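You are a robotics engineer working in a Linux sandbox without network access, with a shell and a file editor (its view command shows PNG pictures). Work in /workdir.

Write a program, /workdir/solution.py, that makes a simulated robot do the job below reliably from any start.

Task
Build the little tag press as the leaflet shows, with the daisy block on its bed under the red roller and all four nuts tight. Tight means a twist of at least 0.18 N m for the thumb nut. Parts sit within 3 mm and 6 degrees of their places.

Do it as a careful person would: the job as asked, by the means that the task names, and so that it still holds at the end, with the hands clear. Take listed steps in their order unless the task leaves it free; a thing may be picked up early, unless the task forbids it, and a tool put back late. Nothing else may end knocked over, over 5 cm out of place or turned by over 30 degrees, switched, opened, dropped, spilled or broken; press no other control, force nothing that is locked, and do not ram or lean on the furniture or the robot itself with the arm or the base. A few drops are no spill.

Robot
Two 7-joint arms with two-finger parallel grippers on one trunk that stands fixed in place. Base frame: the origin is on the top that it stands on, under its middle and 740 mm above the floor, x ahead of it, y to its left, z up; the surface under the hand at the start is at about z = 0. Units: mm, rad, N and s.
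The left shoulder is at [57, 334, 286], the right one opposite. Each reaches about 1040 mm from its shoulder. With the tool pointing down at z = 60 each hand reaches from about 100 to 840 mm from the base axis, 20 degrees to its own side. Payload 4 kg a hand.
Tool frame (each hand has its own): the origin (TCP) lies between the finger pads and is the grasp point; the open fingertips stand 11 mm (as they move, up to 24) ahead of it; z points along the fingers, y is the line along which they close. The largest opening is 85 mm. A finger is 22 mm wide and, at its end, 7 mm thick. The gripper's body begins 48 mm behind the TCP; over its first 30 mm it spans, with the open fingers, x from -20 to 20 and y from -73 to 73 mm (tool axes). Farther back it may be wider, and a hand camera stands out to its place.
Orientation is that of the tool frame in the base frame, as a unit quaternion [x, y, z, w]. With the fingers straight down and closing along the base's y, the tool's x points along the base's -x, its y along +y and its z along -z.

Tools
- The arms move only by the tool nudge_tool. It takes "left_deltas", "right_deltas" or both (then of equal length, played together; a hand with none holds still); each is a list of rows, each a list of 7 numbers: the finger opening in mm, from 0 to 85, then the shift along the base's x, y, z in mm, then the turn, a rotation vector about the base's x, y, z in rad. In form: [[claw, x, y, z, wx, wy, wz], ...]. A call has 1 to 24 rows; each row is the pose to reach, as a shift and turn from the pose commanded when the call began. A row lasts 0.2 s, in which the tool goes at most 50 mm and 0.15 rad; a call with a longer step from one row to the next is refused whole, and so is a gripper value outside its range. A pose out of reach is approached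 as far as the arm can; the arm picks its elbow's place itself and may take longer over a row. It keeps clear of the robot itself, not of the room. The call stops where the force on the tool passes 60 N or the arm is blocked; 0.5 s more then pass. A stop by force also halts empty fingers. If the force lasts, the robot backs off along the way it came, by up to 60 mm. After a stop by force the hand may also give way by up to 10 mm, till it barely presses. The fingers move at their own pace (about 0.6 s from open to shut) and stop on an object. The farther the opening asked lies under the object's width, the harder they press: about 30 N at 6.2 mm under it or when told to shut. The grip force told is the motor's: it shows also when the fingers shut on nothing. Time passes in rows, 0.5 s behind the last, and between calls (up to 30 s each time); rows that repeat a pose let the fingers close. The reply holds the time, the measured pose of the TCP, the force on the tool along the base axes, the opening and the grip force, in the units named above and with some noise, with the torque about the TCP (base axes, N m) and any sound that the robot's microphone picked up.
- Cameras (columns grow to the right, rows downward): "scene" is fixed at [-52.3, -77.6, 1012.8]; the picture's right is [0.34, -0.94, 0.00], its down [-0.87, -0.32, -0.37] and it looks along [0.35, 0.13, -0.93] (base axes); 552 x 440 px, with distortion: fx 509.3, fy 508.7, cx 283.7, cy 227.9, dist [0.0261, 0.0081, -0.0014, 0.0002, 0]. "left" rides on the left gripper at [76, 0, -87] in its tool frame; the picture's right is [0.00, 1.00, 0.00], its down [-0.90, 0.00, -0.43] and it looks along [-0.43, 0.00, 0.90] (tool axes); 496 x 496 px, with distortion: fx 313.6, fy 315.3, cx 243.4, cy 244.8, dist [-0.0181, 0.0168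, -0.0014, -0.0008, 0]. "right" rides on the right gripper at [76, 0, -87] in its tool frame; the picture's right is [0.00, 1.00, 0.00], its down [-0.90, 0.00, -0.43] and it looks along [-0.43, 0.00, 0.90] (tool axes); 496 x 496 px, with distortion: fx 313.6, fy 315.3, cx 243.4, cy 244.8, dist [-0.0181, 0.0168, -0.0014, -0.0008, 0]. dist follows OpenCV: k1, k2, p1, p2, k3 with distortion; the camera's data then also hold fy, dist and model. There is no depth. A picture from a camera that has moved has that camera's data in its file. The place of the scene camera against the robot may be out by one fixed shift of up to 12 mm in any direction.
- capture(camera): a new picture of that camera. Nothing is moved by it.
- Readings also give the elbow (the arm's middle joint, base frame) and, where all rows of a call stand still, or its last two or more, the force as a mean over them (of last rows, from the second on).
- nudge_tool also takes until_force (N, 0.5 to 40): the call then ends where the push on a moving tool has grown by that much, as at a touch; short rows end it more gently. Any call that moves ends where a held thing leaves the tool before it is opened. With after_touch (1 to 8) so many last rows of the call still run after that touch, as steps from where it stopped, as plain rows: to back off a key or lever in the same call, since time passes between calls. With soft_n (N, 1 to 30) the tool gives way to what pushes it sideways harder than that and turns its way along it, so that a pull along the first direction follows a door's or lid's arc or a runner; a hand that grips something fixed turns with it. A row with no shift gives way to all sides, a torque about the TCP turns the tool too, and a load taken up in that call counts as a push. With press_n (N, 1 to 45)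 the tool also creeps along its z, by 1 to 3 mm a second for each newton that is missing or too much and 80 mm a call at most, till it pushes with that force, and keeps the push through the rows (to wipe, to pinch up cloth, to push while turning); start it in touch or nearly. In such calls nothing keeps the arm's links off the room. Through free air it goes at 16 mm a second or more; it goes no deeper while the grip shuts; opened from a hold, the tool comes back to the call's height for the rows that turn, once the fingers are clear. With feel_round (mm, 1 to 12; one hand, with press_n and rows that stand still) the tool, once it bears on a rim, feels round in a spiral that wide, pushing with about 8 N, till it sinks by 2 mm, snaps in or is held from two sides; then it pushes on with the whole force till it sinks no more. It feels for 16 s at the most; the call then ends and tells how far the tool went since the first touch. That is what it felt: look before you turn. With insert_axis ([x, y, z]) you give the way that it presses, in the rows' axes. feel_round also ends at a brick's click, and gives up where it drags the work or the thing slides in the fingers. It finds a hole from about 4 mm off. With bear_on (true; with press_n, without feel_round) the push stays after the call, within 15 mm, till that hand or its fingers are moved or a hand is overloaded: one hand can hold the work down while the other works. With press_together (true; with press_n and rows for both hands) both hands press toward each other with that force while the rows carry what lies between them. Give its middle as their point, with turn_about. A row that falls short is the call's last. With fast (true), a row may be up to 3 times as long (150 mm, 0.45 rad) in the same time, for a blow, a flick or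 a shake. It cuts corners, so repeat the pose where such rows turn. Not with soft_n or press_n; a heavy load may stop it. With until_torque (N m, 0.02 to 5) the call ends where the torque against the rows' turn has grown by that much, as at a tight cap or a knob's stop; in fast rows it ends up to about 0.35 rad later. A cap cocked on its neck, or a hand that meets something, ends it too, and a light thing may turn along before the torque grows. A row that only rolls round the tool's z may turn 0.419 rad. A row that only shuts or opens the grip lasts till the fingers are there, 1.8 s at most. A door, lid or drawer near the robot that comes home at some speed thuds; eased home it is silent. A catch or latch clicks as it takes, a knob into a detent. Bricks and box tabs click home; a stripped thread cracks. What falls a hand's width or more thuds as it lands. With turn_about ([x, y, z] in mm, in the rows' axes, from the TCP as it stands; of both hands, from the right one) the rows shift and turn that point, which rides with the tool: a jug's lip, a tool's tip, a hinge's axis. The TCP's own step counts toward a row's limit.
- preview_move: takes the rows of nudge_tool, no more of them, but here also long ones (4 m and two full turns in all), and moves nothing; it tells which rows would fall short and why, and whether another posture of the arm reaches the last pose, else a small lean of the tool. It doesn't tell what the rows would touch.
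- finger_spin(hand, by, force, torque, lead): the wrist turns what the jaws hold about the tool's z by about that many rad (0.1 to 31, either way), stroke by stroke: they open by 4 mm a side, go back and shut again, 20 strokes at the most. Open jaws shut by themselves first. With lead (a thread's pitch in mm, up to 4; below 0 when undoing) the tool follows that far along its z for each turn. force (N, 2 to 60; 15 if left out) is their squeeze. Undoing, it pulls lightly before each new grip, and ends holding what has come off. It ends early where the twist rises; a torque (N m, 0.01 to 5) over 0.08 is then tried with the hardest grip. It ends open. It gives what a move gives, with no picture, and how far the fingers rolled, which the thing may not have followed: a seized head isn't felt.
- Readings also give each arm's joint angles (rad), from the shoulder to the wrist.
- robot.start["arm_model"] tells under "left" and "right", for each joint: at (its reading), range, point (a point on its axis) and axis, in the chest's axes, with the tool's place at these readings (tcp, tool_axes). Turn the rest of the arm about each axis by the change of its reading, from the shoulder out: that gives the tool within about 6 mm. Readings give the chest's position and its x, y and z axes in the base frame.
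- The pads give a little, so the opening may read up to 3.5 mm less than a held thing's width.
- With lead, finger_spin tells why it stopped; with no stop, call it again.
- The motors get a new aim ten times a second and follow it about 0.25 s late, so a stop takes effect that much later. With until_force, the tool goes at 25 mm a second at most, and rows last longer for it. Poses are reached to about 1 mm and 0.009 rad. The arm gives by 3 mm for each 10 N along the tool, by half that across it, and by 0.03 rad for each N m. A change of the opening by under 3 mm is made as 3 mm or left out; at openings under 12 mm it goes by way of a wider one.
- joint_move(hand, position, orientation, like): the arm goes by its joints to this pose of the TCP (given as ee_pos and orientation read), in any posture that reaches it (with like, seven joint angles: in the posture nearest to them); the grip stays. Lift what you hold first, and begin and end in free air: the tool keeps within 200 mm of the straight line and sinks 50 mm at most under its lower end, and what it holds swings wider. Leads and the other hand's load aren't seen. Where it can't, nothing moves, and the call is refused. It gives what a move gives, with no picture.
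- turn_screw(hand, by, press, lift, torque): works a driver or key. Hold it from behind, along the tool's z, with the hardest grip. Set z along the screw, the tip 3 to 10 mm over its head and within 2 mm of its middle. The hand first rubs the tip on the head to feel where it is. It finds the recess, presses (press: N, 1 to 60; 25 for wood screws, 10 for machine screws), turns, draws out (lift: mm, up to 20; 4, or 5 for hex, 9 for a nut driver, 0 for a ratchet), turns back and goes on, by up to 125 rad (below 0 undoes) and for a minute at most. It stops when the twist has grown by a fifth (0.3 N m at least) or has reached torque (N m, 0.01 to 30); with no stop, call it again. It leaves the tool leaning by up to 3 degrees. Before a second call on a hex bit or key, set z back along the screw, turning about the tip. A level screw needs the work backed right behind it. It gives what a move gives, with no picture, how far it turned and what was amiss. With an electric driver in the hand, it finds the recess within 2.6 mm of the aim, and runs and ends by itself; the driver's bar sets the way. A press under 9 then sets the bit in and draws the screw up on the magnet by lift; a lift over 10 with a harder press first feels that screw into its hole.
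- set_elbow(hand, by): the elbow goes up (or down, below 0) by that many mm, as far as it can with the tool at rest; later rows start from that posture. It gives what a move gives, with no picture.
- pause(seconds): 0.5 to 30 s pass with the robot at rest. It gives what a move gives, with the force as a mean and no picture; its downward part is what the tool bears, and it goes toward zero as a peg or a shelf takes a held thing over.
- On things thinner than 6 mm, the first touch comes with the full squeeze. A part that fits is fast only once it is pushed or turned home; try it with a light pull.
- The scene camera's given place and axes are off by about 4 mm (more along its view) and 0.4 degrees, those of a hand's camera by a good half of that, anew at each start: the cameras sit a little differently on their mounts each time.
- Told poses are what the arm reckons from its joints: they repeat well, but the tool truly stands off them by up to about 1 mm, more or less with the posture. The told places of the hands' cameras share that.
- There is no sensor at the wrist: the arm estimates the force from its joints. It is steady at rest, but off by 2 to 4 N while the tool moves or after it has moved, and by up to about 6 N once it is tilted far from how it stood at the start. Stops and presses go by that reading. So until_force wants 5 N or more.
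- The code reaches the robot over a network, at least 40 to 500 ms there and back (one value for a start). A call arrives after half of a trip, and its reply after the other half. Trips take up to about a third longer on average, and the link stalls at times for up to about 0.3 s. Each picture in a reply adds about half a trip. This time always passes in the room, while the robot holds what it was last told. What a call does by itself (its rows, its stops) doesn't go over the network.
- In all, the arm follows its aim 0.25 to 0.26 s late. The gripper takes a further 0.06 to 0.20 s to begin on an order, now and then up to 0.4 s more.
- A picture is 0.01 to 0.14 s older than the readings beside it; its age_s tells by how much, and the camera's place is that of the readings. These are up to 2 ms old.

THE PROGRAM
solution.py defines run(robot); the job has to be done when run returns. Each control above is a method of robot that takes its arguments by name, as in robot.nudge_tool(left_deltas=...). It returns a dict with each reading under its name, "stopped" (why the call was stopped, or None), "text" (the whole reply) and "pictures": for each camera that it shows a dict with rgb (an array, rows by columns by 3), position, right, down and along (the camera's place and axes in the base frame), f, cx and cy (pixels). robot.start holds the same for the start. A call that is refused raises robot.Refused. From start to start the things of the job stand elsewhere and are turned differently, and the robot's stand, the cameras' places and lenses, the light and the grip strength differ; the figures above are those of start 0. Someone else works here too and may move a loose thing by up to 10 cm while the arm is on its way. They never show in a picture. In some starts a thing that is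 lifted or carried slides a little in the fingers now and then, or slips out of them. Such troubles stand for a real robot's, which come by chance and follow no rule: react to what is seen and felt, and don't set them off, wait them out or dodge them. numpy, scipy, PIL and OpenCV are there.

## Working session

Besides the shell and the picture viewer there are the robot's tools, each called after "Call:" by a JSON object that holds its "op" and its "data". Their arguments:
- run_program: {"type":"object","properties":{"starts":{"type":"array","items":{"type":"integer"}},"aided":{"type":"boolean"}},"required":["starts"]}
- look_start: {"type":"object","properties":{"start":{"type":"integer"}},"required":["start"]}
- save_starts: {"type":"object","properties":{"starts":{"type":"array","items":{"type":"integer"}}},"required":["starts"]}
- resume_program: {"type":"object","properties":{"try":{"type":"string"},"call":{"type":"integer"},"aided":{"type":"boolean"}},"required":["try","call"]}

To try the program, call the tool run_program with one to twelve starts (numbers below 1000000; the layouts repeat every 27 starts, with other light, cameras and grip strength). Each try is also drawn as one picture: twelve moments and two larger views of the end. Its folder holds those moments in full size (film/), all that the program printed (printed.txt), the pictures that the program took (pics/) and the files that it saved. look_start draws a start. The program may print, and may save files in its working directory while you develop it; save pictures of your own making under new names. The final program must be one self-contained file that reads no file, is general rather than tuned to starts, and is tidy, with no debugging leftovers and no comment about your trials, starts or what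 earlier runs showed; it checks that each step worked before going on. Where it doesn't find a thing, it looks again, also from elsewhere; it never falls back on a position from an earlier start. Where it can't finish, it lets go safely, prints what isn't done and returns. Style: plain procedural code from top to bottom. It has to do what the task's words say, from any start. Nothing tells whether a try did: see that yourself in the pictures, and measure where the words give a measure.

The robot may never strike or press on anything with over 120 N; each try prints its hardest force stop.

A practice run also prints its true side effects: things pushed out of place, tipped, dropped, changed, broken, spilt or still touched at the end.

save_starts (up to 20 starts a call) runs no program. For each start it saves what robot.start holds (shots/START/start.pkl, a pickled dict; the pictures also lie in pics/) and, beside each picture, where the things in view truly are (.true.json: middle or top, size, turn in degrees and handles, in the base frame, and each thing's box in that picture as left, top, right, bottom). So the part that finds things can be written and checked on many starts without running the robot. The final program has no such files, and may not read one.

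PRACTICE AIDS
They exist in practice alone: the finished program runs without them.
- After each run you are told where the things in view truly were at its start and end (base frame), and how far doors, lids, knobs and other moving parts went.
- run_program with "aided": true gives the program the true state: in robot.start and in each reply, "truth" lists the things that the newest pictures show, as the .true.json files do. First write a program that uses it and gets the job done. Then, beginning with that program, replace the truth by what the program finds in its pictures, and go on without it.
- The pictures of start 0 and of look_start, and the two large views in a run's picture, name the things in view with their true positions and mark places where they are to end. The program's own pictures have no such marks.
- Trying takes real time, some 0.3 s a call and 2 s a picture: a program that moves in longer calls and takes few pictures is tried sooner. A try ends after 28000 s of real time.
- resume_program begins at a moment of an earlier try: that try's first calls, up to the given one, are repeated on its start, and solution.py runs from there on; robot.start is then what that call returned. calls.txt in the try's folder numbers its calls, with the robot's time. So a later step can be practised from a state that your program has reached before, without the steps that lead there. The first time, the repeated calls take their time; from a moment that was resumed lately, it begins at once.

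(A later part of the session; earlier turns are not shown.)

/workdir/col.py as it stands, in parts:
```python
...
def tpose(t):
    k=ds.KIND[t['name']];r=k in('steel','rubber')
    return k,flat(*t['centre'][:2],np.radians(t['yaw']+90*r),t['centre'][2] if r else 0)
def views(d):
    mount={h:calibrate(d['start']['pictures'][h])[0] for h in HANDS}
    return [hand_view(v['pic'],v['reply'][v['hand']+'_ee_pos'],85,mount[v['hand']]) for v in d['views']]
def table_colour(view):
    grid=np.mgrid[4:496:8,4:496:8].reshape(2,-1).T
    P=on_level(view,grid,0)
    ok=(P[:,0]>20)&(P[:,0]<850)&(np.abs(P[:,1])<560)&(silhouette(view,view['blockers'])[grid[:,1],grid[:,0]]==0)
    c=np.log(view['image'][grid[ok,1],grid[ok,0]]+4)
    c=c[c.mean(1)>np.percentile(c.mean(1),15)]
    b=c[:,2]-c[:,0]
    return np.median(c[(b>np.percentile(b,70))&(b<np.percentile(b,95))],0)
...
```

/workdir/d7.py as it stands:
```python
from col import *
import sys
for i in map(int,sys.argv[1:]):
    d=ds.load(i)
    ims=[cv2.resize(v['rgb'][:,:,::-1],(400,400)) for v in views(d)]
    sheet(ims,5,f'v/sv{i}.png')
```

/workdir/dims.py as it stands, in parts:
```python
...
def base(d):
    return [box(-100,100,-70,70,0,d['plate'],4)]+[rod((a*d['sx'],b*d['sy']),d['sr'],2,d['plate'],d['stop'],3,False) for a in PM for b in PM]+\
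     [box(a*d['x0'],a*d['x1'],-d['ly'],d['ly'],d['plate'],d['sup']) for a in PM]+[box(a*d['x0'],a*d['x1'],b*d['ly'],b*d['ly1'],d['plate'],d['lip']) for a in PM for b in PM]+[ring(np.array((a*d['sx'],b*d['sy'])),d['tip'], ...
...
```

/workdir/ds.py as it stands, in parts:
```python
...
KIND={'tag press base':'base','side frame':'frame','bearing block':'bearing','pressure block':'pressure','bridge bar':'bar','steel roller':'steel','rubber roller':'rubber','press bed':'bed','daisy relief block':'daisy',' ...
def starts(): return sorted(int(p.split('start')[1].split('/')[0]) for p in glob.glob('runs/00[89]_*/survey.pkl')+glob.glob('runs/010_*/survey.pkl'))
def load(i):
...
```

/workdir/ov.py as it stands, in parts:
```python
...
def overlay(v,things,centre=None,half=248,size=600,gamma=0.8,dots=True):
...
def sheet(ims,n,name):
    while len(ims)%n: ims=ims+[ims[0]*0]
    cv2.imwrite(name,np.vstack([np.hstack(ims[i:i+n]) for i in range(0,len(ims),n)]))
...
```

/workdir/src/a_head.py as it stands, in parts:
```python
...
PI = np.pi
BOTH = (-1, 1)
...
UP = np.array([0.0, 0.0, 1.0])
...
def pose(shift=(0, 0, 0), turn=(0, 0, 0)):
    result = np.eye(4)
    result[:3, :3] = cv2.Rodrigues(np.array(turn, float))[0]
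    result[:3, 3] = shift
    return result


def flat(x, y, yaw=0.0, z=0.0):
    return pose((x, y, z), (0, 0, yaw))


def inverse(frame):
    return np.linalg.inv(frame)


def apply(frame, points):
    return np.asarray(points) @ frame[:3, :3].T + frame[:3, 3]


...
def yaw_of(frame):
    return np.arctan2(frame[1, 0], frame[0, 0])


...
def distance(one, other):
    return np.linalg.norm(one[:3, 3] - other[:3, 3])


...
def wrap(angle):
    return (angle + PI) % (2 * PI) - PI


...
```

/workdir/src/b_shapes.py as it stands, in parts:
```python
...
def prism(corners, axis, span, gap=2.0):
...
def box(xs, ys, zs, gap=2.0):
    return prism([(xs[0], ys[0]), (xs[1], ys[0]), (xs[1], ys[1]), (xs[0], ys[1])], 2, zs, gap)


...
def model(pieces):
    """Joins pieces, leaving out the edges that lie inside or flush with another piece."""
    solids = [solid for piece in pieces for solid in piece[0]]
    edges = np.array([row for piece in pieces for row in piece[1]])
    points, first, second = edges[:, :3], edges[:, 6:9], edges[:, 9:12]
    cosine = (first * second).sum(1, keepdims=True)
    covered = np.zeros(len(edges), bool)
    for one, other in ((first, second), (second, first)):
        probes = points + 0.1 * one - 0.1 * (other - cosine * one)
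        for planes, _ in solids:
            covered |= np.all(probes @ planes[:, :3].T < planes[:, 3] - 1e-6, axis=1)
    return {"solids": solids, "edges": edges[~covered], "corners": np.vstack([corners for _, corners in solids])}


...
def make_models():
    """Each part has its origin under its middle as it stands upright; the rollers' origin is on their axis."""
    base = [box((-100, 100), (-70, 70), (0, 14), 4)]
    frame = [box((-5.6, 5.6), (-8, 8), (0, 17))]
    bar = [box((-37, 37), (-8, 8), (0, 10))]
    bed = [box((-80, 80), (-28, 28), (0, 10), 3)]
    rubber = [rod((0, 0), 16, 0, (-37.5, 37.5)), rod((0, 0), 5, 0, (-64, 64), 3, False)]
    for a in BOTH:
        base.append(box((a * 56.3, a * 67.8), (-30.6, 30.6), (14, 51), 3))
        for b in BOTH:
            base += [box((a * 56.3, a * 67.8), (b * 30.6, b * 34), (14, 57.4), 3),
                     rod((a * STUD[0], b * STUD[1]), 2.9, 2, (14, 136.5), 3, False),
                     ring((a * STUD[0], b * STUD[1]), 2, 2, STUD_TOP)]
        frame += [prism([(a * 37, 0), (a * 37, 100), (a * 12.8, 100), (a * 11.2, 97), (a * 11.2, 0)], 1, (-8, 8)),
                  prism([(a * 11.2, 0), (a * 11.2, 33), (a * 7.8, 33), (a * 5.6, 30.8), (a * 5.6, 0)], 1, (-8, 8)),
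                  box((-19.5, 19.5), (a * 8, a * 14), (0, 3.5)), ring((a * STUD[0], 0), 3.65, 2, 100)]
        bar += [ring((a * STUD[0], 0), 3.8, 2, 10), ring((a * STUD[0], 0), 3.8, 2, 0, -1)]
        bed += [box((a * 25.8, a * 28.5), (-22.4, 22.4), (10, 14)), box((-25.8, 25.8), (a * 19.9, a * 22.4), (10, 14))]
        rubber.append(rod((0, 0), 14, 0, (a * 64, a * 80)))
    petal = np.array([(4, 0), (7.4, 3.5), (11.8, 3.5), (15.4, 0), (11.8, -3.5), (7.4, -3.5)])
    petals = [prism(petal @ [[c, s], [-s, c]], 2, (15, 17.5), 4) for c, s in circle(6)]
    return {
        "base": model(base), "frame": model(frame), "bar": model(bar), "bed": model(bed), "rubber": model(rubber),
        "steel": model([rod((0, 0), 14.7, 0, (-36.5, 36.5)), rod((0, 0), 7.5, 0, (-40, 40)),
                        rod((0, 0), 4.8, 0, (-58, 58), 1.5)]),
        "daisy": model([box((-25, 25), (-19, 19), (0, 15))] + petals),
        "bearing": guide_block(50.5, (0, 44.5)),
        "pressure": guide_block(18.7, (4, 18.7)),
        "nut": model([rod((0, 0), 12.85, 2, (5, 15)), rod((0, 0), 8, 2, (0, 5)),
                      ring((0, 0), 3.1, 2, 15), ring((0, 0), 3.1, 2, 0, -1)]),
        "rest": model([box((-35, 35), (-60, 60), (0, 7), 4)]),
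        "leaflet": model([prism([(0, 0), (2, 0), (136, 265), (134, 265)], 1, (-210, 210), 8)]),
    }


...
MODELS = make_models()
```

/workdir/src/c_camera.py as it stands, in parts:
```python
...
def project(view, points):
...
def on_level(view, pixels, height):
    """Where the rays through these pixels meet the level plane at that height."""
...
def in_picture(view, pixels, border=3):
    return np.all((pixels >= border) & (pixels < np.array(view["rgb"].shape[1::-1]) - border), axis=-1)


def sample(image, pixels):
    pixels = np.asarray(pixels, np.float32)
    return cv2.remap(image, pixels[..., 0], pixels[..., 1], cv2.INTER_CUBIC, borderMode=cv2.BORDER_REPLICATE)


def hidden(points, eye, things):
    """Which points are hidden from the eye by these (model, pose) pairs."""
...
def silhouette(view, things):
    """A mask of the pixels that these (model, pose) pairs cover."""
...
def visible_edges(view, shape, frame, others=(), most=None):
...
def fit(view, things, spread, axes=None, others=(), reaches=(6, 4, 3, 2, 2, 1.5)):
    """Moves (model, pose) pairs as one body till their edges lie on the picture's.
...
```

```bash
cd /workdir && python - <<'EOF'
import re
s=open('src/b_shapes.py').read()
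s=s.replace("box((-100, 100), (-70, 70), (0, 14), 4)","box((-99.7, 99.7), (-69.7, 69.7), (0, 16), 4)")
s=s.replace("box((-5.6, 5.6), (-8, 8), (0, 17))","box((-5.6, 5.6), (-8, 8), (0, 15))")
s=s.replace("box((a * 56.3, a * 67.8), (-30.6, 30.6), (14, 51), 3)","box((a * 56.4, a * 67.7), (-30.6, 30.6), (16, 52), 3)")
s=s.replace("box((a * 56.3, a * 67.8), (b * 30.6, b * 34), (14, 57.4), 3)","box((a * 56.4, a * 67.7), (b * 30.6, b * 34), (16, 58), 3)")
s=s.replace("2.9, 2, (14, 136.5)","2.9, 2, (16, 136.5)")
s=s.replace("(a * 11.2, 33), (a * 7.8, 33), (a * 5.6, 30.8)","(a * 11.2, 30), (a * 7.8, 30), (a * 5.6, 27.8)")
open('src/b_shapes.py','w').write(s)
EOF
cat > d10.py <<'EOF'
import pickle,numpy as np
R=pickle.load(open('col.pkl','rb'))
import ds
for k in ds.KIND.values():
    c=np.vstack([x[6] for x in R if x[0]==k and x[3]>0.5])
    f=np.c_[c[:,0]-c[:,2],c[:,0]+c[:,2]-2*c[:,1],c.mean(1)]
    print(k.ljust(9),len(c),*[np.percentile(f[:,j],[2,10,50,90,98]).round(2) for j in range(3)])
EOF
python d10.py
cat > d11.py <<'EOF'
from col import *
ims=[]
for i,n in [(0,0),(0,5),(6,0),(15,7),(9,3),(12,5)]:
    d=ds.load(i);v=views(d)[n]
    L=np.log(v['image']+4)-table_colour(v)
    w=L[...,0]-L[...,2];r=L[...,0]+L[...,2]-2*L[...,1];l=L.mean(2)
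    ims+=[cv2.resize(x,(330,330)) for x in [v['rgb'][:,:,::-1],cv2.applyColorMap(np.clip(w*500+60,0,255).astype(np.uint8),cv2.COLORMAP_TURBO),cv2.applyColorMap(np.clip(l*128+128,0,255).astype(np.uint8),cv2.COLORMAP_TURBO)]]
sheet(ims,6,'v/a.png')
EOF
python d11.py
```

```text
base      1803 [-0.01  0.07  0.18  0.21  0.22] [-0.02 -0.01  0.01  0.03  0.05] [-1.3  -0.79 -0.54 -0.4  -0.26]
frame     3621 [0.31 0.41 0.58 0.7  0.79] [0.26 0.41 0.58 0.7  0.81] [-0.81 -0.58 -0.26  0.09  0.19]
bearing   6581 [0.17 0.25 0.37 0.45 0.48] [-0.11 -0.09 -0.07 -0.03 -0.01] [-0.6  -0.4   0.03  0.27  0.37]
pressure  7045 [-0.05  0.03  0.24  0.3   0.33] [-0.04 -0.02  0.01  0.04  0.07] [-1.74 -1.36 -0.82 -0.59 -0.45]
bar       5942 [0.02 0.11 0.23 0.27 0.3 ] [-0.06 -0.02  0.    0.02  0.04] [-0.66 -0.34  0.19  0.43  0.55]
steel     2601 [-0.02  0.09  0.23  0.29  0.45] [-0.03 -0.01  0.02  0.09  0.15] [-0.56 -0.36  0.11  0.45  0.55]
rubber    2093 [-0.01  0.12  1.1   1.25  1.31] [-0.01  0.01  0.58  0.68  0.74] [-1.29 -1.   -0.53 -0.22  0.29]
bed       2213 [0.15 0.22 0.3  0.33 0.34] [-0.05 -0.03 -0.01  0.    0.02] [-0.12  0.16  0.3   0.4   0.46]
daisy     3147 [-0.11  0.18  0.66  0.8   0.84] [-0.2  -0.18 -0.11  0.15  0.21] [-0.71 -0.47 -0.09  0.05  0.12]
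nut       12127 [0.41 0.65 1.05 1.32 1.69] [-0.84 -0.6  -0.48 -0.28 -0.16] [-1.07 -0.7  -0.17  0.26  0.39]
```

View /workdir/v/a.png

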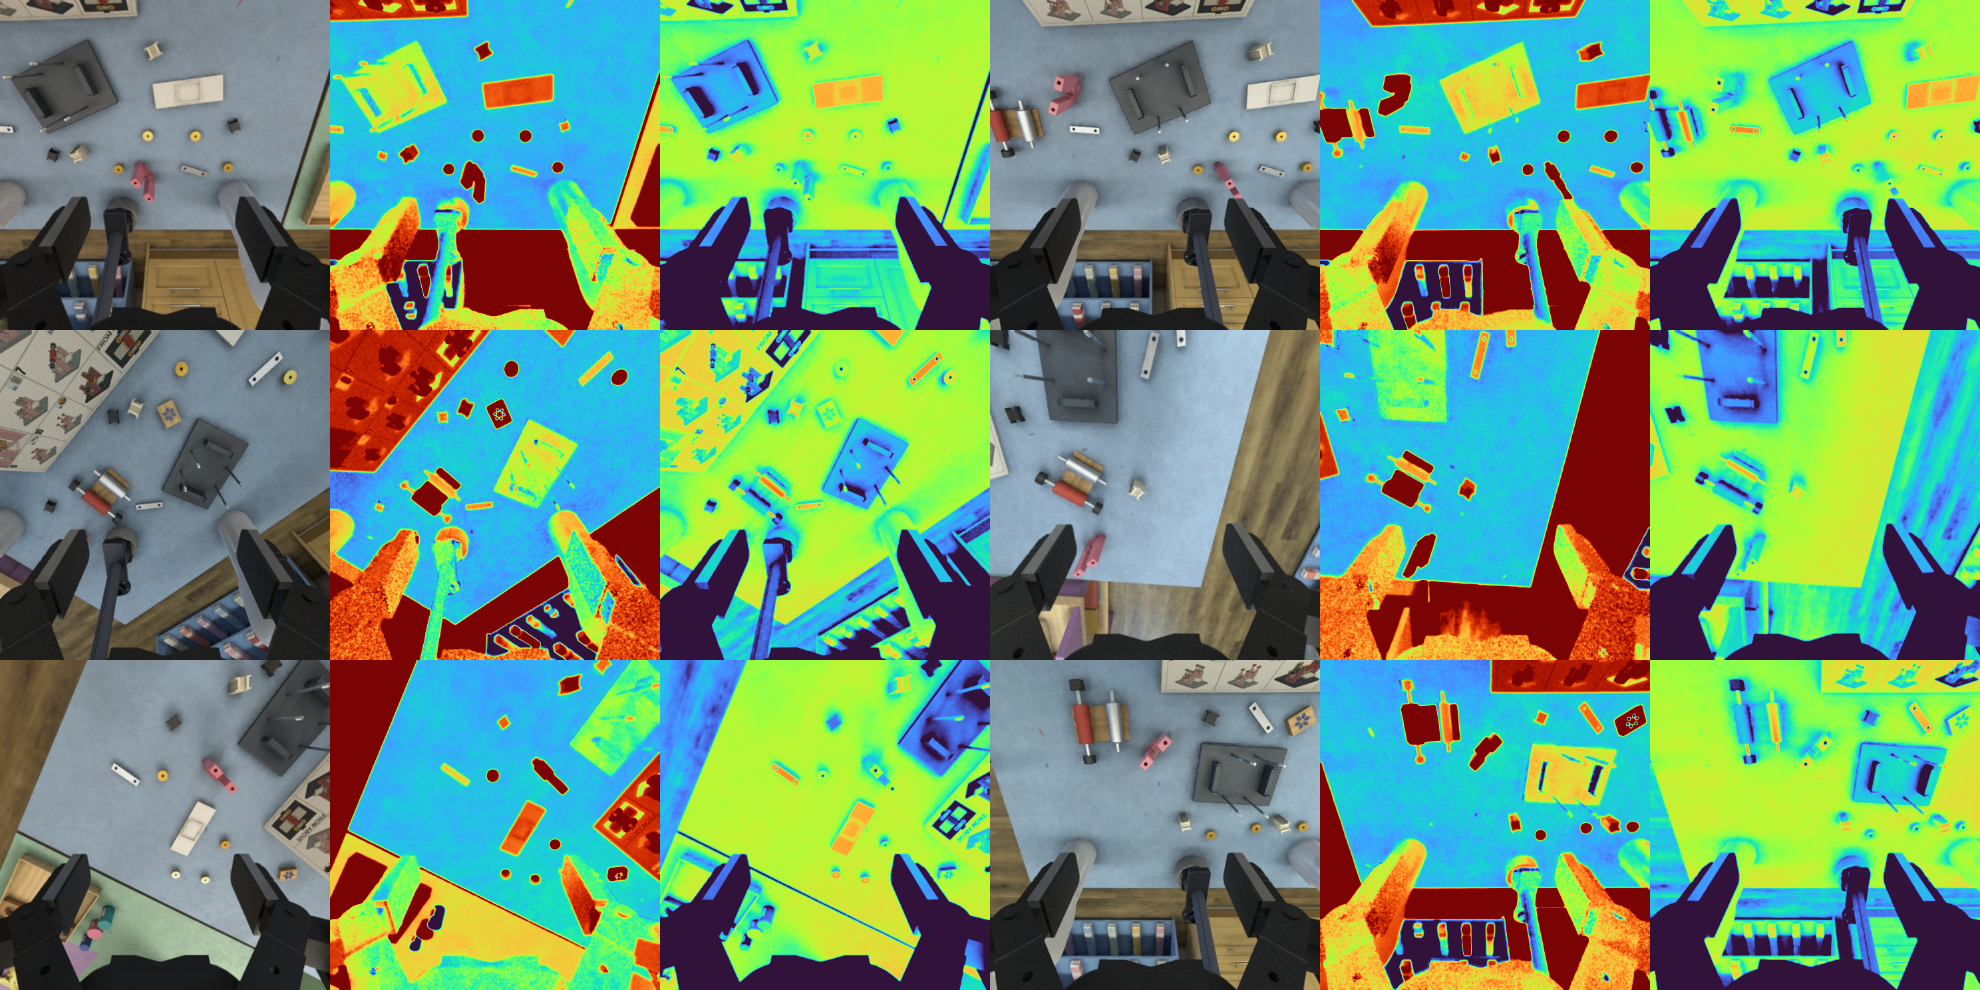

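```bash
cd /workdir && cat > src/d_find.py <<'EOF'
# ---------------------------------------------------------------- finding things in pictures

# Ranges of warmth, pinkness and brightness, as log ratios to the table's colour.
COLOURS = {
    "table": ((-0.08, 0.08), (-0.07, 0.07), (-0.5, 0.5)), "base": ((0.06, 0.3), (-0.08, 0.08), (-2, -0.25)),
    "frame": ((0.25, 0.88), (0.28, 1), (-1.3, 0.5)), "rubber": ((0.8, 1.6), (0.3, 0.9), (-1.5, 0.3)),
    "bearing": ((0.2, 0.58), (-0.16, 0.02), (-0.75, 0.6)), "pressure": ((-0.1, 0.42), (-0.1, 0.1), (-2.5, -0.42)),
    "bar": ((0.09, 0.36), (-0.09, 0.07), (-0.45, 0.9)), "steel": ((0.09, 0.42), (-0.06, 0.17), (-0.7, 0.9)),
    "bed": ((0.16, 0.42), (-0.08, 0.05), (-0.05, 0.8)), "daisy": ((0.42, 1), (-0.27, -0.02), (-0.9, 0.4)),
    "nut": ((0.45, 2.2), (-1.2, -0.21), (-1.4, 0.8)),
}


def tones(view):
    """The picture as warmth, pinkness and brightness against the table, the bluest large thing in it."""
    if "tones" not in view:
        logs = np.log(view["image"] + 4)
        grid = np.mgrid[4:logs.shape[1]:8, 4:logs.shape[0]:8].reshape(2, -1).T
        ground = on_level(view, grid, 0)
        near = (np.abs(ground[:, 0] - 435) < 430) & (np.abs(ground[:, 1]) < 600)
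        shown = silhouette(view, view["blockers"])[grid[:, 1], grid[:, 0]] == 0
        colours = logs[grid[:, 1], grid[:, 0]][shown & near if (shown & near).sum() > 200 else shown]
        colours = colours[colours.mean(1) > np.percentile(colours.mean(1), 15)]
        order = np.argsort(colours[:, 2] - colours[:, 0])
        logs -= np.median(colours[order[int(0.75 * len(order)):int(0.97 * len(order))]], 0)
        view["tones"] = logs @ np.array([[1, 1, 1 / 3], [0, -2, 1 / 3], [-1, 1, 1 / 3]], np.float32)
    return view["tones"]


def colour_map(view, kind, others=()):
    """1 where the picture has this kind's colour, -1 where it has not, 0 where the fingers or these others show."""
    low, high = np.transpose(COLOURS[kind])
    result = cv2.medianBlur(cv2.inRange(tones(view), low, high), 3) / np.float32(127.5) - 1
    result[silhouette(view, [*view["blockers"], *others]) > 0] = 0
    return result


def window(view, colours, kind, frame, size=72):
    """A small view round a thing, and the colour map as that view sees it."""
    middle = apply(frame, MODELS[kind]["middle"])
    scale = 0.3 * size * np.linalg.norm(middle - view["camera"][:3, 3]) / (view["focal"][0] * MODELS[kind]["radius"])
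    offset = size / 2 - scale * project(view, middle)
    small = cv2.warpAffine(colours, np.c_[scale * np.eye(2), offset], (size, size))
    return {**view, "focal": view["focal"] * scale, "centre": view["centre"] * scale + offset, "rgb": small}, small


def stencil(view, kind, frame):
    """Weights that are positive on a thing's silhouette and negative on a rim round it."""
    inside = silhouette(view, [(MODELS[kind], frame)])
    rim = cv2.dilate(inside, np.ones((7, 7), np.uint8)) - inside
    return np.float32(0.6 * inside / max(inside.sum(), 1) - 0.4 * rim / max(rim.sum(), 1))


def colour_match(view, colours, kind, frame):
    small_view, small = window(view, colours, kind, frame)
    return float((stencil(small_view, kind, frame) * small).sum())


def slide_onto_colour(view, colours, kind, frame):
    """Shifts a thing level to where its silhouette best covers its colour. Returns the match and the pose."""
    small_view, small = window(view, colours, kind, frame)
    scores = cv2.matchTemplate(np.pad(small, 14), stencil(small_view, kind, frame), cv2.TM_CCORR)
    _, best, _, corner = cv2.minMaxLoc(scores)
    middle = apply(frame, MODELS[kind]["middle"])
    moved = on_level(small_view, project(small_view, middle) + corner - 14, middle[2])[0]
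    return best, pose(moved - middle) @ frame


def settle(view, kind, frame, others=(), slack=4.0, lean=1e-4):
    """Fits a resting thing to the picture. Returns its pose and the share of its edges that were found."""
    middle = pose(apply(frame, MODELS[kind]["middle"]))
    spin = 1e-4 if kind == "nut" and abs(frame[2, 2]) > 0.9 else slack / 40
    spread = (slack, slack, 0.02 + 30 * lean, lean, lean, spin)
    scale = view["focal"][0] / distance(middle, view["camera"])
    reach = np.clip(slack * scale, 2.5, 8)
    motion, share, count = fit(view, [(MODELS[kind], frame)], spread, middle, others,
                               (reach, 0.7 * reach, max(0.5 * reach, 2), 2, 2, 1.5))
    return motion @ frame, share * min(1, count / 40)


def sightings(view, kind, rests, others=(), wanted=lambda place: True):
    """Things of this kind that the picture may show, in these resting poses, as (merit, pose), the best first."""
    colours, shape = colour_map(view, kind, others), MODELS[kind]
    _, _, boxes, centres = cv2.connectedComponentsWithStats(np.uint8(colours > 0))
    found = []
    for area, centre in zip(boxes[1:, 4], centres[1:]):
        for rest in rests if area > 25 else ():
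            height = apply(rest, shape["middle"])[2]
            place = on_level(view, centre, height)[0]
            scale = view["focal"][0] / np.linalg.norm(place - view["camera"][:3, 3])
            if not (0.12 < area / (scale * shape["radius"]) ** 2 < 9 and wanted(place)):
                continue
            standing = abs(rest[2, 2]) > 0.9
            yaws = [0] if kind == "nut" and standing else np.arange(0, PI if standing else 2 * PI, PI / 12)
            centred = pose(-apply(rest, shape["middle"])) @ rest
            tried = [slide_onto_colour(view, colours, kind, pose(place, yaw * UP) @ centred) for yaw in yaws]
            for match, frame in sorted(tried, key=lambda entry: -entry[0])[:3]:
                if match > 0.3:
                    frame = slide_onto_colour(view, colours, kind, frame)[1]
                    frame, share = settle(view, kind, frame, others)
                    found.append((share * colour_match(view, colours, kind, frame), frame))
    return sorted(found, key=lambda entry: -entry[0])


EOF
python - <<'EOF'
s=open('/workdir/src/b_shapes.py').read()
s=s.replace('''    return {"solids": solids, "edges": edges[~covered], "corners": np.vstack([corners for _, corners in solids])}
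''','''    corners = np.vstack([corners for _, corners in solids])
    middle = (corners.min(0) + corners.max(0)) / 2
    return {"solids": solids, "edges": edges[~covered], "corners": corners, "middle": middle,
            "radius": np.linalg.norm(corners - middle, axis=1).max()}
''')
open('/workdir/src/b_shapes.py','w').write(s)
s=open('/workdir/ov.py').read().replace("[a-c]_","[a-d]_");open('/workdir/ov.py','w').write(s)
EOF
cat > d12.py <<'EOF'
from col import *
import time
R=[]
for i in map(int,sys.argv[1:]):
    d=ds.load(i);T=[tpose(t) for t in d['all'] if t['name'] in ds.KIND];t0=time.time()
    for n,v in enumerate(views(d)):
        for k in ds.KIND.values():
            rest=pose((0,0,{'steel':21,'rubber':22}.get(k,0)))
            S=sightings(v,k,[rest],wanted=lambda p:-60<p[0]<1000 and abs(p[1])<720)
            keep=[]
            for m,f in S:
                if all(distance(f,g)>20 for g in keep):
                    keep.append(f)
                    e,p=min([(distance(f,p),p) for kk,p in T if kk==k],key=lambda x:x[0])
                    R.append((i,n,k,m,e,np.degrees(wrap(2*(yaw_of(f)-yaw_of(p)))/2),f))
    print(i,round(time.time()-t0),'s',flush=True)
for k in ds.KIND.values():
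    good=[r[3] for r in R if r[2]==k and r[4]<6 and (abs(r[5])<8 or k=='nut')];bad=[r[3] for r in R if r[2]==k and not(r[4]<6 and (abs(r[5])<8 or k=='nut'))]
    print(k,len(good),np.percentile(good,[0,10,50,90]).round(2),'bad',len(bad),np.sort(bad)[::-1][:6].round(2))
EOF
python d12.py 0 6 15
```

```text
0 48 s
6 56 s
15 54 s
base 12 [0.16 0.2  0.32 0.56] bad 5 [0.25 0.17 0.11 0.08 0.07]
frame 12 [0.47 0.58 0.73 0.76] bad 5 [0.26 0.16 0.11 0.08 0.06]
bearing 23 [0.4  0.58 0.73 0.81] bad 74 [0.28 0.27 0.26 0.25 0.24 0.23]
pressure 23 [0.2  0.45 0.59 0.65] bad 127 [0.39 0.36 0.35 0.33 0.32 0.31]
bar 23 [0.2  0.36 0.59 0.82] bad 197 [0.55 0.49 0.41 0.39 0.34 0.34]
steel 8 [0.21 0.38 0.53 0.62] bad 191 [0.28 0.27 0.26 0.24 0.22 0.22]
rubber 8 [0.25 0.26 0.29 0.31] bad 1 [0.15]
bed 12 [0.35 0.4  0.57 0.78] bad 88 [0.3  0.22 0.22 0.21 0.2  0.19]
daisy 10 [0.28 0.43 0.54 0.57] bad 44 [0.34 0.32 0.32 0.32 0.31 0.3 ]
nut 38 [0.16 0.39 0.69 0.82] bad 22 [0.82 0.76 0.76 0.74 0.73 0.66]
```

```bash
cd /workdir && cat >> src/d_find.py <<'EOF'
def well_shown(view, kind, frame, others=()):
    """Whether most of a thing would be in this picture."""
    points = apply(frame, MODELS[kind]["edges"][::7, :3])
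    shown = in_picture(view, project(view, points)) & ((points - view["camera"][:3, 3]) @ view["camera"][:3, 2] > 30)
    return shown.mean() > 0.7 and (shown & ~hidden(points, view["camera"][:3, 3], [*view["blockers"], *others])).mean() > 0.7


def best_sightings(views, kind, rests, others=(), wanted=lambda place: True):
    """The sightings of a kind in several pictures, each judged in all pictures that should show it."""
    found = sorted((entry for view in views for entry in sightings(view, kind, rests, others, wanted)),
                   key=lambda entry: -entry[0])
    colours = [colour_map(view, kind, others) for view in views]
    judged = []
    for merit, frame in found:
        if merit < 0.35 * found[0][0] or any(distance(frame, other) < 15 for _, other in judged):
            continue
        merits = [merit]
        for view, colour in zip(views, colours):
            if well_shown(view, kind, frame, others):
                fitted, share = settle(view, kind, frame, others)
                merits.append(max(share * colour_match(view, colour, kind, fitted), 0))
        judged.append(((max(merits) + sum(merits[1:]) / (len(merits) - 0.5)) / 2, frame))
    return sorted(judged, key=lambda entry: -entry[0])


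def seen_through(views, points):
    """For each point: 1 if some picture shows the table behind it, -1 if they show only other things, else 0."""
    bare, covered = np.zeros(points.shape[:-1], bool), np.zeros(points.shape[:-1], bool)
    for view in views:
        pixels = project(view, points)
        ahead = (points - view["camera"][:3, 3]) @ view["camera"][:3, 2] > 50
        colour = sample(colour_map(view, "table"), pixels) * (in_picture(view, pixels) & ahead)
        bare |= colour > 0.5
        covered |= colour < -0.5
    return np.where(bare, 1, -covered.astype(int))


def cell_of(points):
    """The indices into the ground map of these places."""
    cells = np.round((np.asarray(points)[..., :2] - GROUND[0, 0, :2]) / CELL).astype(int)
    return tuple(np.moveaxis(np.clip(cells, 0, np.array(GROUND.shape[:2]) - 1), -1, 0))


def find_leaflet(views, base):
    """The pose of the leaflet's foot edge, x pointing away from the base, which it faces."""
    ranges = np.arange(0, 2 * PI, 0.05), np.arange(100, 320, 8), np.arange(-280, 281, 10)
    yaws, ahead, aside = (axis.ravel() for axis in np.meshgrid(*ranges))
    forward = np.c_[np.cos(yaws), np.sin(yaws)]
    sideways = forward[:, ::-1] * (-1, 1)
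    feet = base[:2, 3] + ahead[:, None] * forward + aside[:, None] * sideways
    scores = np.zeros(len(feet))
    for height in (0, 80, 160):
        clear = seen_through(views, GROUND + height * UP)
        probes = [(14, y, -1) for y in range(-195, 196, 39)] + [(-14, y, 1) for y in range(-195, 196, 39)]
        probes += [(x, a * y, sign) for x in (14, 35) for a in BOTH for y, sign in ((196, -1), (226, 1))]
        for x, y, sign in probes:
            scores += sign * clear[cell_of(feet + (x + height * LEAFLET_LEAN) * forward + y * sideways)]
    best = scores.argmax()
    return flat(*feet[best], yaws[best]), scores[best] / (3 * len(probes))


CELL = 5
GROUND = np.dstack([*np.mgrid[-150:1100:CELL, -800:800:CELL], np.zeros((1250 // CELL, 1600 // CELL))])
LEAFLET_LEAN = 134 / 265


EOF
cat > d13.py <<'EOF'
from col import *
import time
ims=[]
for i in ds.starts():
    d=ds.load(i);T=[tpose(t) for t in d['all'] if t['name'] in ds.KIND];t0=time.time()
    V=views(d)
    S=best_sightings(V,'base',[np.eye(4)],wanted=lambda p:-60<p[0]<1000 and abs(p[1])<720)
    B=[p for k,p in T if k=='base'][0]
    t1=time.time()
    L,s=find_leaflet(V,S[0][1])
    tl=[t for t in d['all'] if 'leaflet' in t['name']]
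    print(i,[(round(m,2),round(distance(f,B))) for m,f in S[:3]],'leaf',L[:2,3].round(),round(np.degrees(yaw_of(L))),round(s,2),(inverse(L)@B)[:2,3].round(),[(np.round(apply(inverse(L),t['centre'])[:2]),t['yaw']) for t in tl],round(t1-t0),round(time.time()-t1),flush=True)
    v=max(V,key=lambda v:len(visible_edges(v,MODELS['leaflet'],L)))
    ims.append(overlay(v,[('leaflet',L)],size=330))
sheet(ims,6,'v/a.png')
EOF
python d13.py | sed 's/np.float64//g'
```

```text
0 [(0.63, 4)] leaf [474. 128.] 3 0.56 [-128.  -20.] [] 3 2
1 [(0.56, 1)] leaf [512. 140.] -88 0.93 [-165.   -0.] [] 4 2
2 [(0.65, 1)] leaf [119. 672.] 89 0.33 [-141. -140.] [] 4 2
3 [(0.65, 2)] leaf [459.   7.] 0 0.51 [-157.   12.] [] 4 2
4 [(0.53, 2)] leaf [477. 100.] 0 0.56 [-262.  -32.] [] 2 1
5 [(0.53, 1)] leaf [485.  93.] 0 0.56 [-221.  -10.] [] 2 1
6 [(0.5, 3)] leaf [359.  33.] 46 0.62 [-271.  -89.] [] 3 1
7 [(0.63, 3)] leaf [467.  89.] 0 0.58 [-158.  -22.] [] 2 1
8 [(0.63, 1)] leaf [467.  93.] 3 0.56 [-172.   -1.] [] 2 1
9 [(0.71, 1)] leaf [389. -16.] 46 0.56 [-117.   -1.] [] 3 1
10 [(0.64, 1)] leaf [477.  76.] 3 0.56 [-163.   20.] [(array([101.,   6.]), -88.0)] 2 1
11 [(0.55, 1)] leaf [459.  46.] 3 0.6 [-180.  -49.] [(array([103.,   3.]), -88.0)] 2 1
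12 [(0.55, 0)] leaf [ 449. -107.] 0 0.56 [-164.   20.] [] 3 1
13 [(0.56, 3)] leaf [462.  60.] -2 0.58 [-167.  -11.] [] 2 1
14 [(0.45, 1)] leaf [473.  50.] -5 0.56 [-276. -120.] [] 3 1
15 [(0.54, 1)] leaf [509.  -2.] -85 0.53 [-189.   -0.] [] 3 2
16 [(0.68, 1)] leaf [448.  77.] 0 0.56 [-149.   10.] [] 3 2
17 [(0.54, 3)] leaf [475.  34.] 3 0.58 [-255.  -39.] [] 3 1
18 [(0.62, 2)] leaf [446.  37.] 3 0.58 [-150.  -51.] [] 3 2
19 [(0.67, 1)] leaf [474. 120.] 0 0.53 [-133.  -30.] [(array([101.,   3.]), -87.0)] 3 1
21 [(0.54, 2)] leaf [401. -27.] 43 0.56 [-198.  -10.] [] 3 1
22 [(0.61, 1)] leaf [606. 129.] -91 0.93 [-243.  -99.] [(array([104.,  -6.]), 178.0)] 3 1
24 [(0.59, 1)] leaf [ 454. -211.] -5 0.56 [-180.   29.] [] 2 1
25 [(0.6, 1), (0.1, 709)] leaf [386. -13.] 43 0.62 [-125.   -1.] [] 3 1
```

View /workdir/v/a.png

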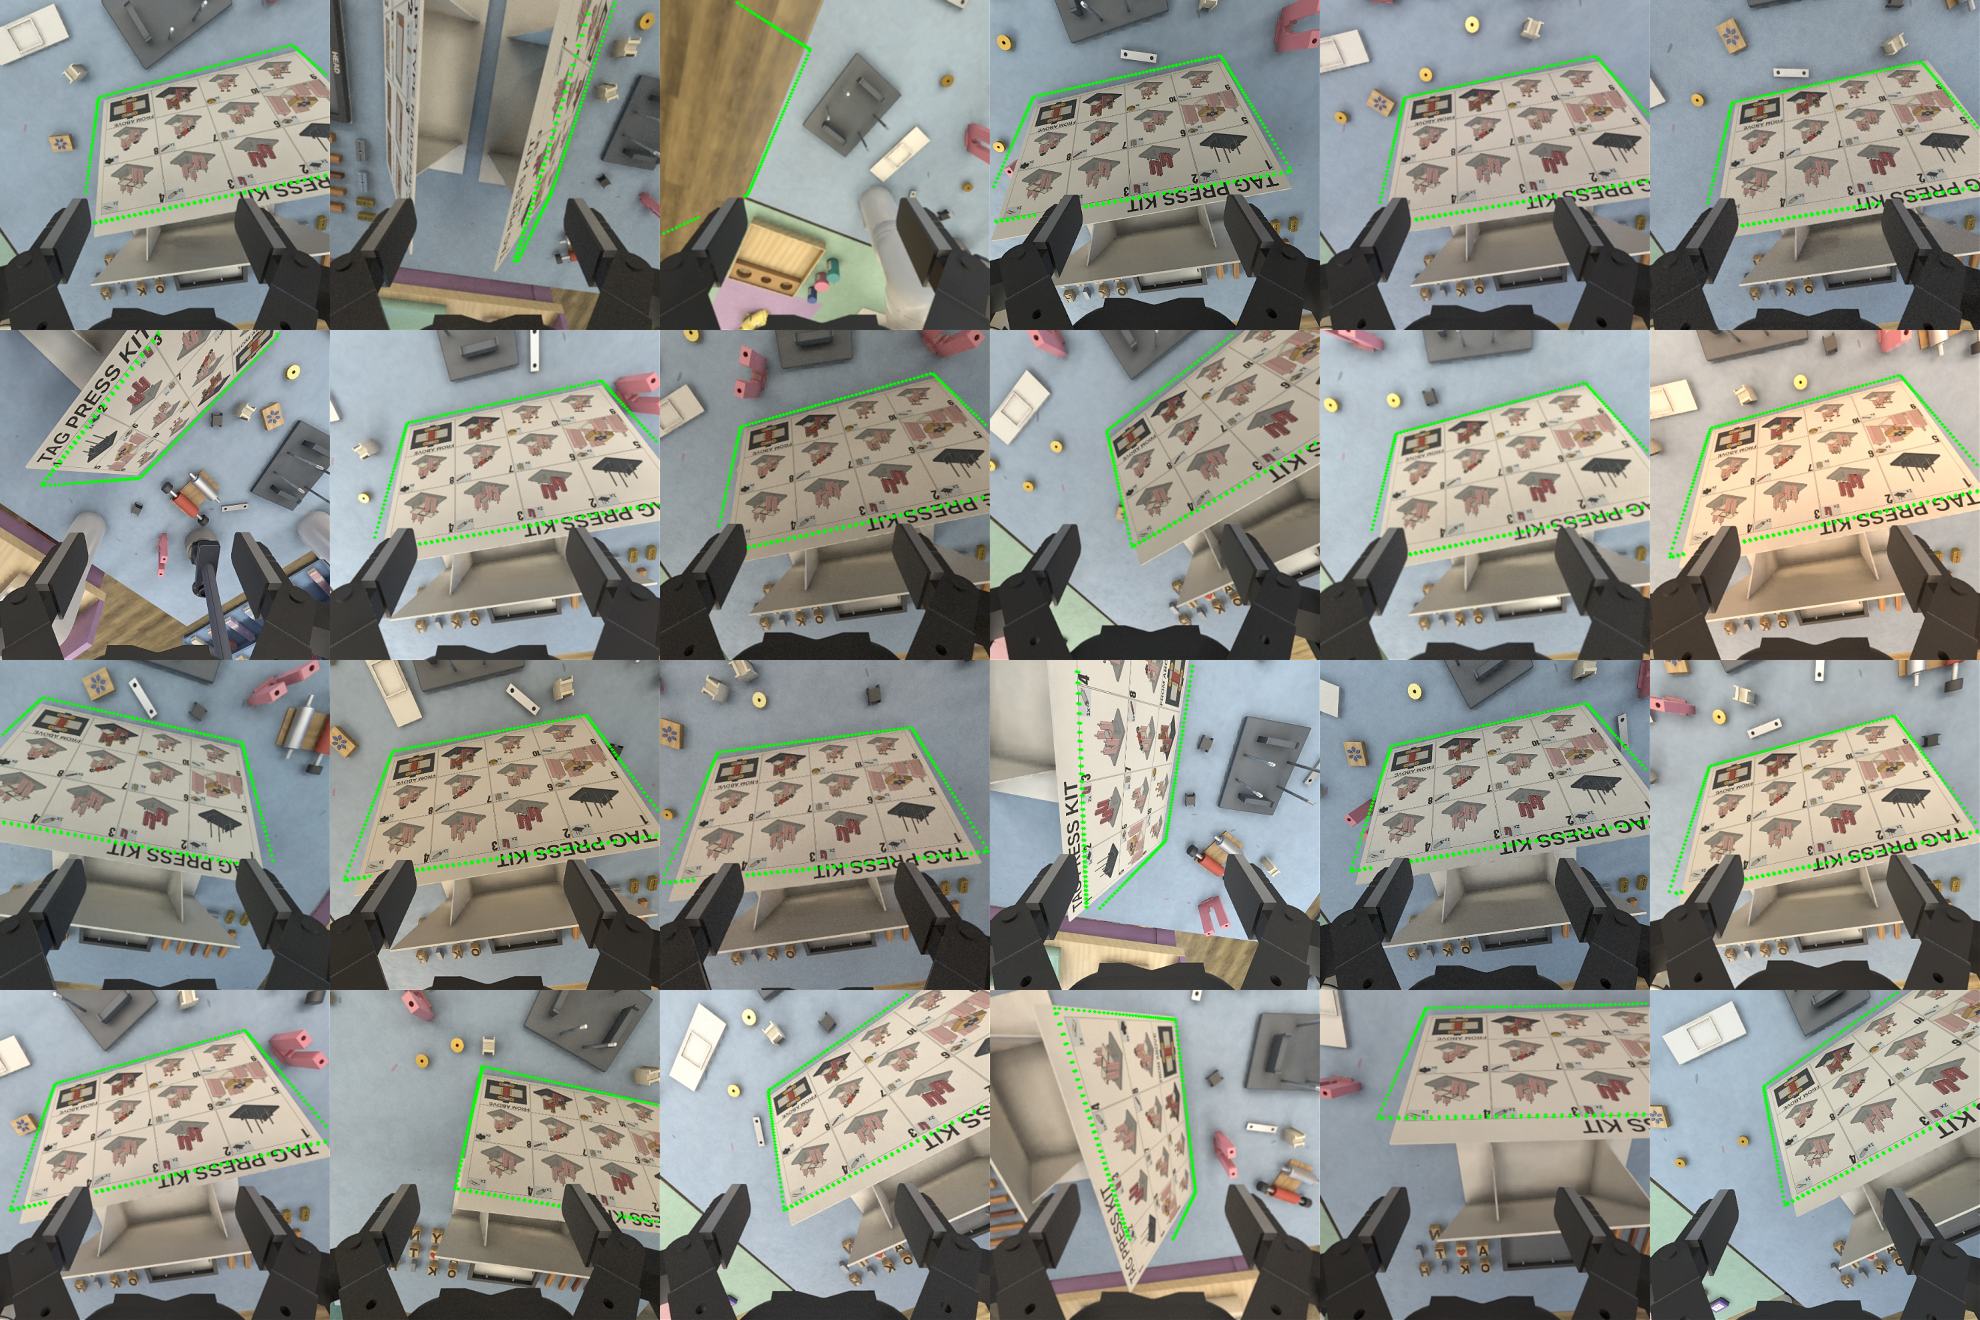

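```bash
cd /workdir && python - <<'EOF'
s=open('src/b_shapes.py').read()
s=s.replace("prism([(0, 0), (2, 0), (136, 265), (134, 265)], 1, (-210, 210), 8)","prism([(0, 2), (2.5, 0), (152.5, 261), (150, 263)], 1, (-210, 210), 8)")
open('src/b_shapes.py','w').write(s)
s=open('src/d_find.py').read()
s=s.replace("134 / 265","150 / 263").replace("np.arange(100, 320, 8), np.arange(-280, 281, 10)","np.arange(90, 450, 8), np.arange(-450, 451, 12)")
s=s.replace('''    return flat(*feet[best], yaws[best]), scores[best] / (3 * len(probes))
''','''    leaflet = flat(*feet[best], yaws[best])
    for view in sorted(views, key=lambda view: len(visible_edges(view, MODELS["leaflet"], leaflet)))[-3:]:
        fitted, share = settle(view, "leaflet", leaflet, slack=8)
        leaflet = fitted if share > 0.5 else leaflet
    return leaflet, scores[best] / (3 * len(probes))
''')
open('src/d_find.py','w').write(s)
EOF
python d13.py | sed 's/np.float64//g' | cut -c1-150; python d7.py 2
```

```text
0 [(0.63, 4)] leaf [486. 137.] 2 0.56 [-140.  -30.] [] 3 2
1 [(0.56, 1)] leaf [515. 130.] -88 0.78 [-176.   -4.] [] 4 2
2 [(0.65, 1)] leaf [529. 137.] -88 0.8 [-401. -258.] [] 3 2
3 [(0.65, 2)] leaf [472.   8.] 1 0.49 [-170.   13.] [] 2 2
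4 [(0.53, 2)] leaf [483. 108.] -1 0.56 [-267.  -46.] [] 2 2
5 [(0.53, 1)] leaf [489. 107.] 1 0.56 [-225.  -22.] [] 2 2
6 [(0.5, 3)] leaf [353.  33.] 45 0.53 [-265.  -97.] [] 2 2
7 [(0.63, 3)] leaf [475.  89.] 0 0.56 [-166.  -22.] [] 2 2
8 [(0.63, 1)] leaf [474. 108.] 2 0.53 [-180.  -16.] [] 2 2
9 [(0.71, 1)] leaf [395. -45.] 49 0.47 [-99.  29.] [] 3 2
10 [(0.64, 1)] leaf [485.  81.] 3 0.53 [-172.   15.] [(array([93.,  2.]), -88.0)] 2 2
11 [(0.55, 1)] leaf [465.  49.] 2 0.56 [-185.  -55.] [(array([97.,  1.]), -88.0)] 2 2
12 [(0.55, 0)] leaf [ 456. -109.] 3 0.56 [-170.   30.] [] 2 2
13 [(0.56, 3)] leaf [468.  56.] 0 0.53 [-173.   -1.] [] 2 2
14 [(0.45, 1)] leaf [473.  33.] -2 0.53 [-282.  -90.] [] 2 2
15 [(0.54, 1)] leaf [503.  -1.] -85 0.49 [-187.    6.] [] 3 2
16 [(0.68, 1)] leaf [455.  72.] 2 0.51 [-155.   19.] [] 2 2
17 [(0.54, 3)] leaf [476.  37.] 3 0.49 [-257.  -40.] [] 2 2
18 [(0.62, 2)] leaf [447.  26.] 3 0.53 [-150.  -40.] [] 2 2
19 [(0.67, 1)] leaf [481. 118.] 3 0.53 [-141.  -20.] [(array([95.,  1.]), -87.0)] 2 2
21 [(0.54, 2)] leaf [403. -31.] 43 0.56 [-196.   -6.] [] 3 2
22 [(0.61, 1)] leaf [608. 131.] -91 0.79 [-241. -101.] [(array([106.,  -8.]), 178.0)] 2 2
24 [(0.59, 1)] leaf [ 452. -210.] -5 0.56 [-178.   29.] [] 3 3
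25 [(0.6, 1), (0.1, 709)] leaf [390.  -9.] 46 0.53 [-131.    5.] [] 3 3
```

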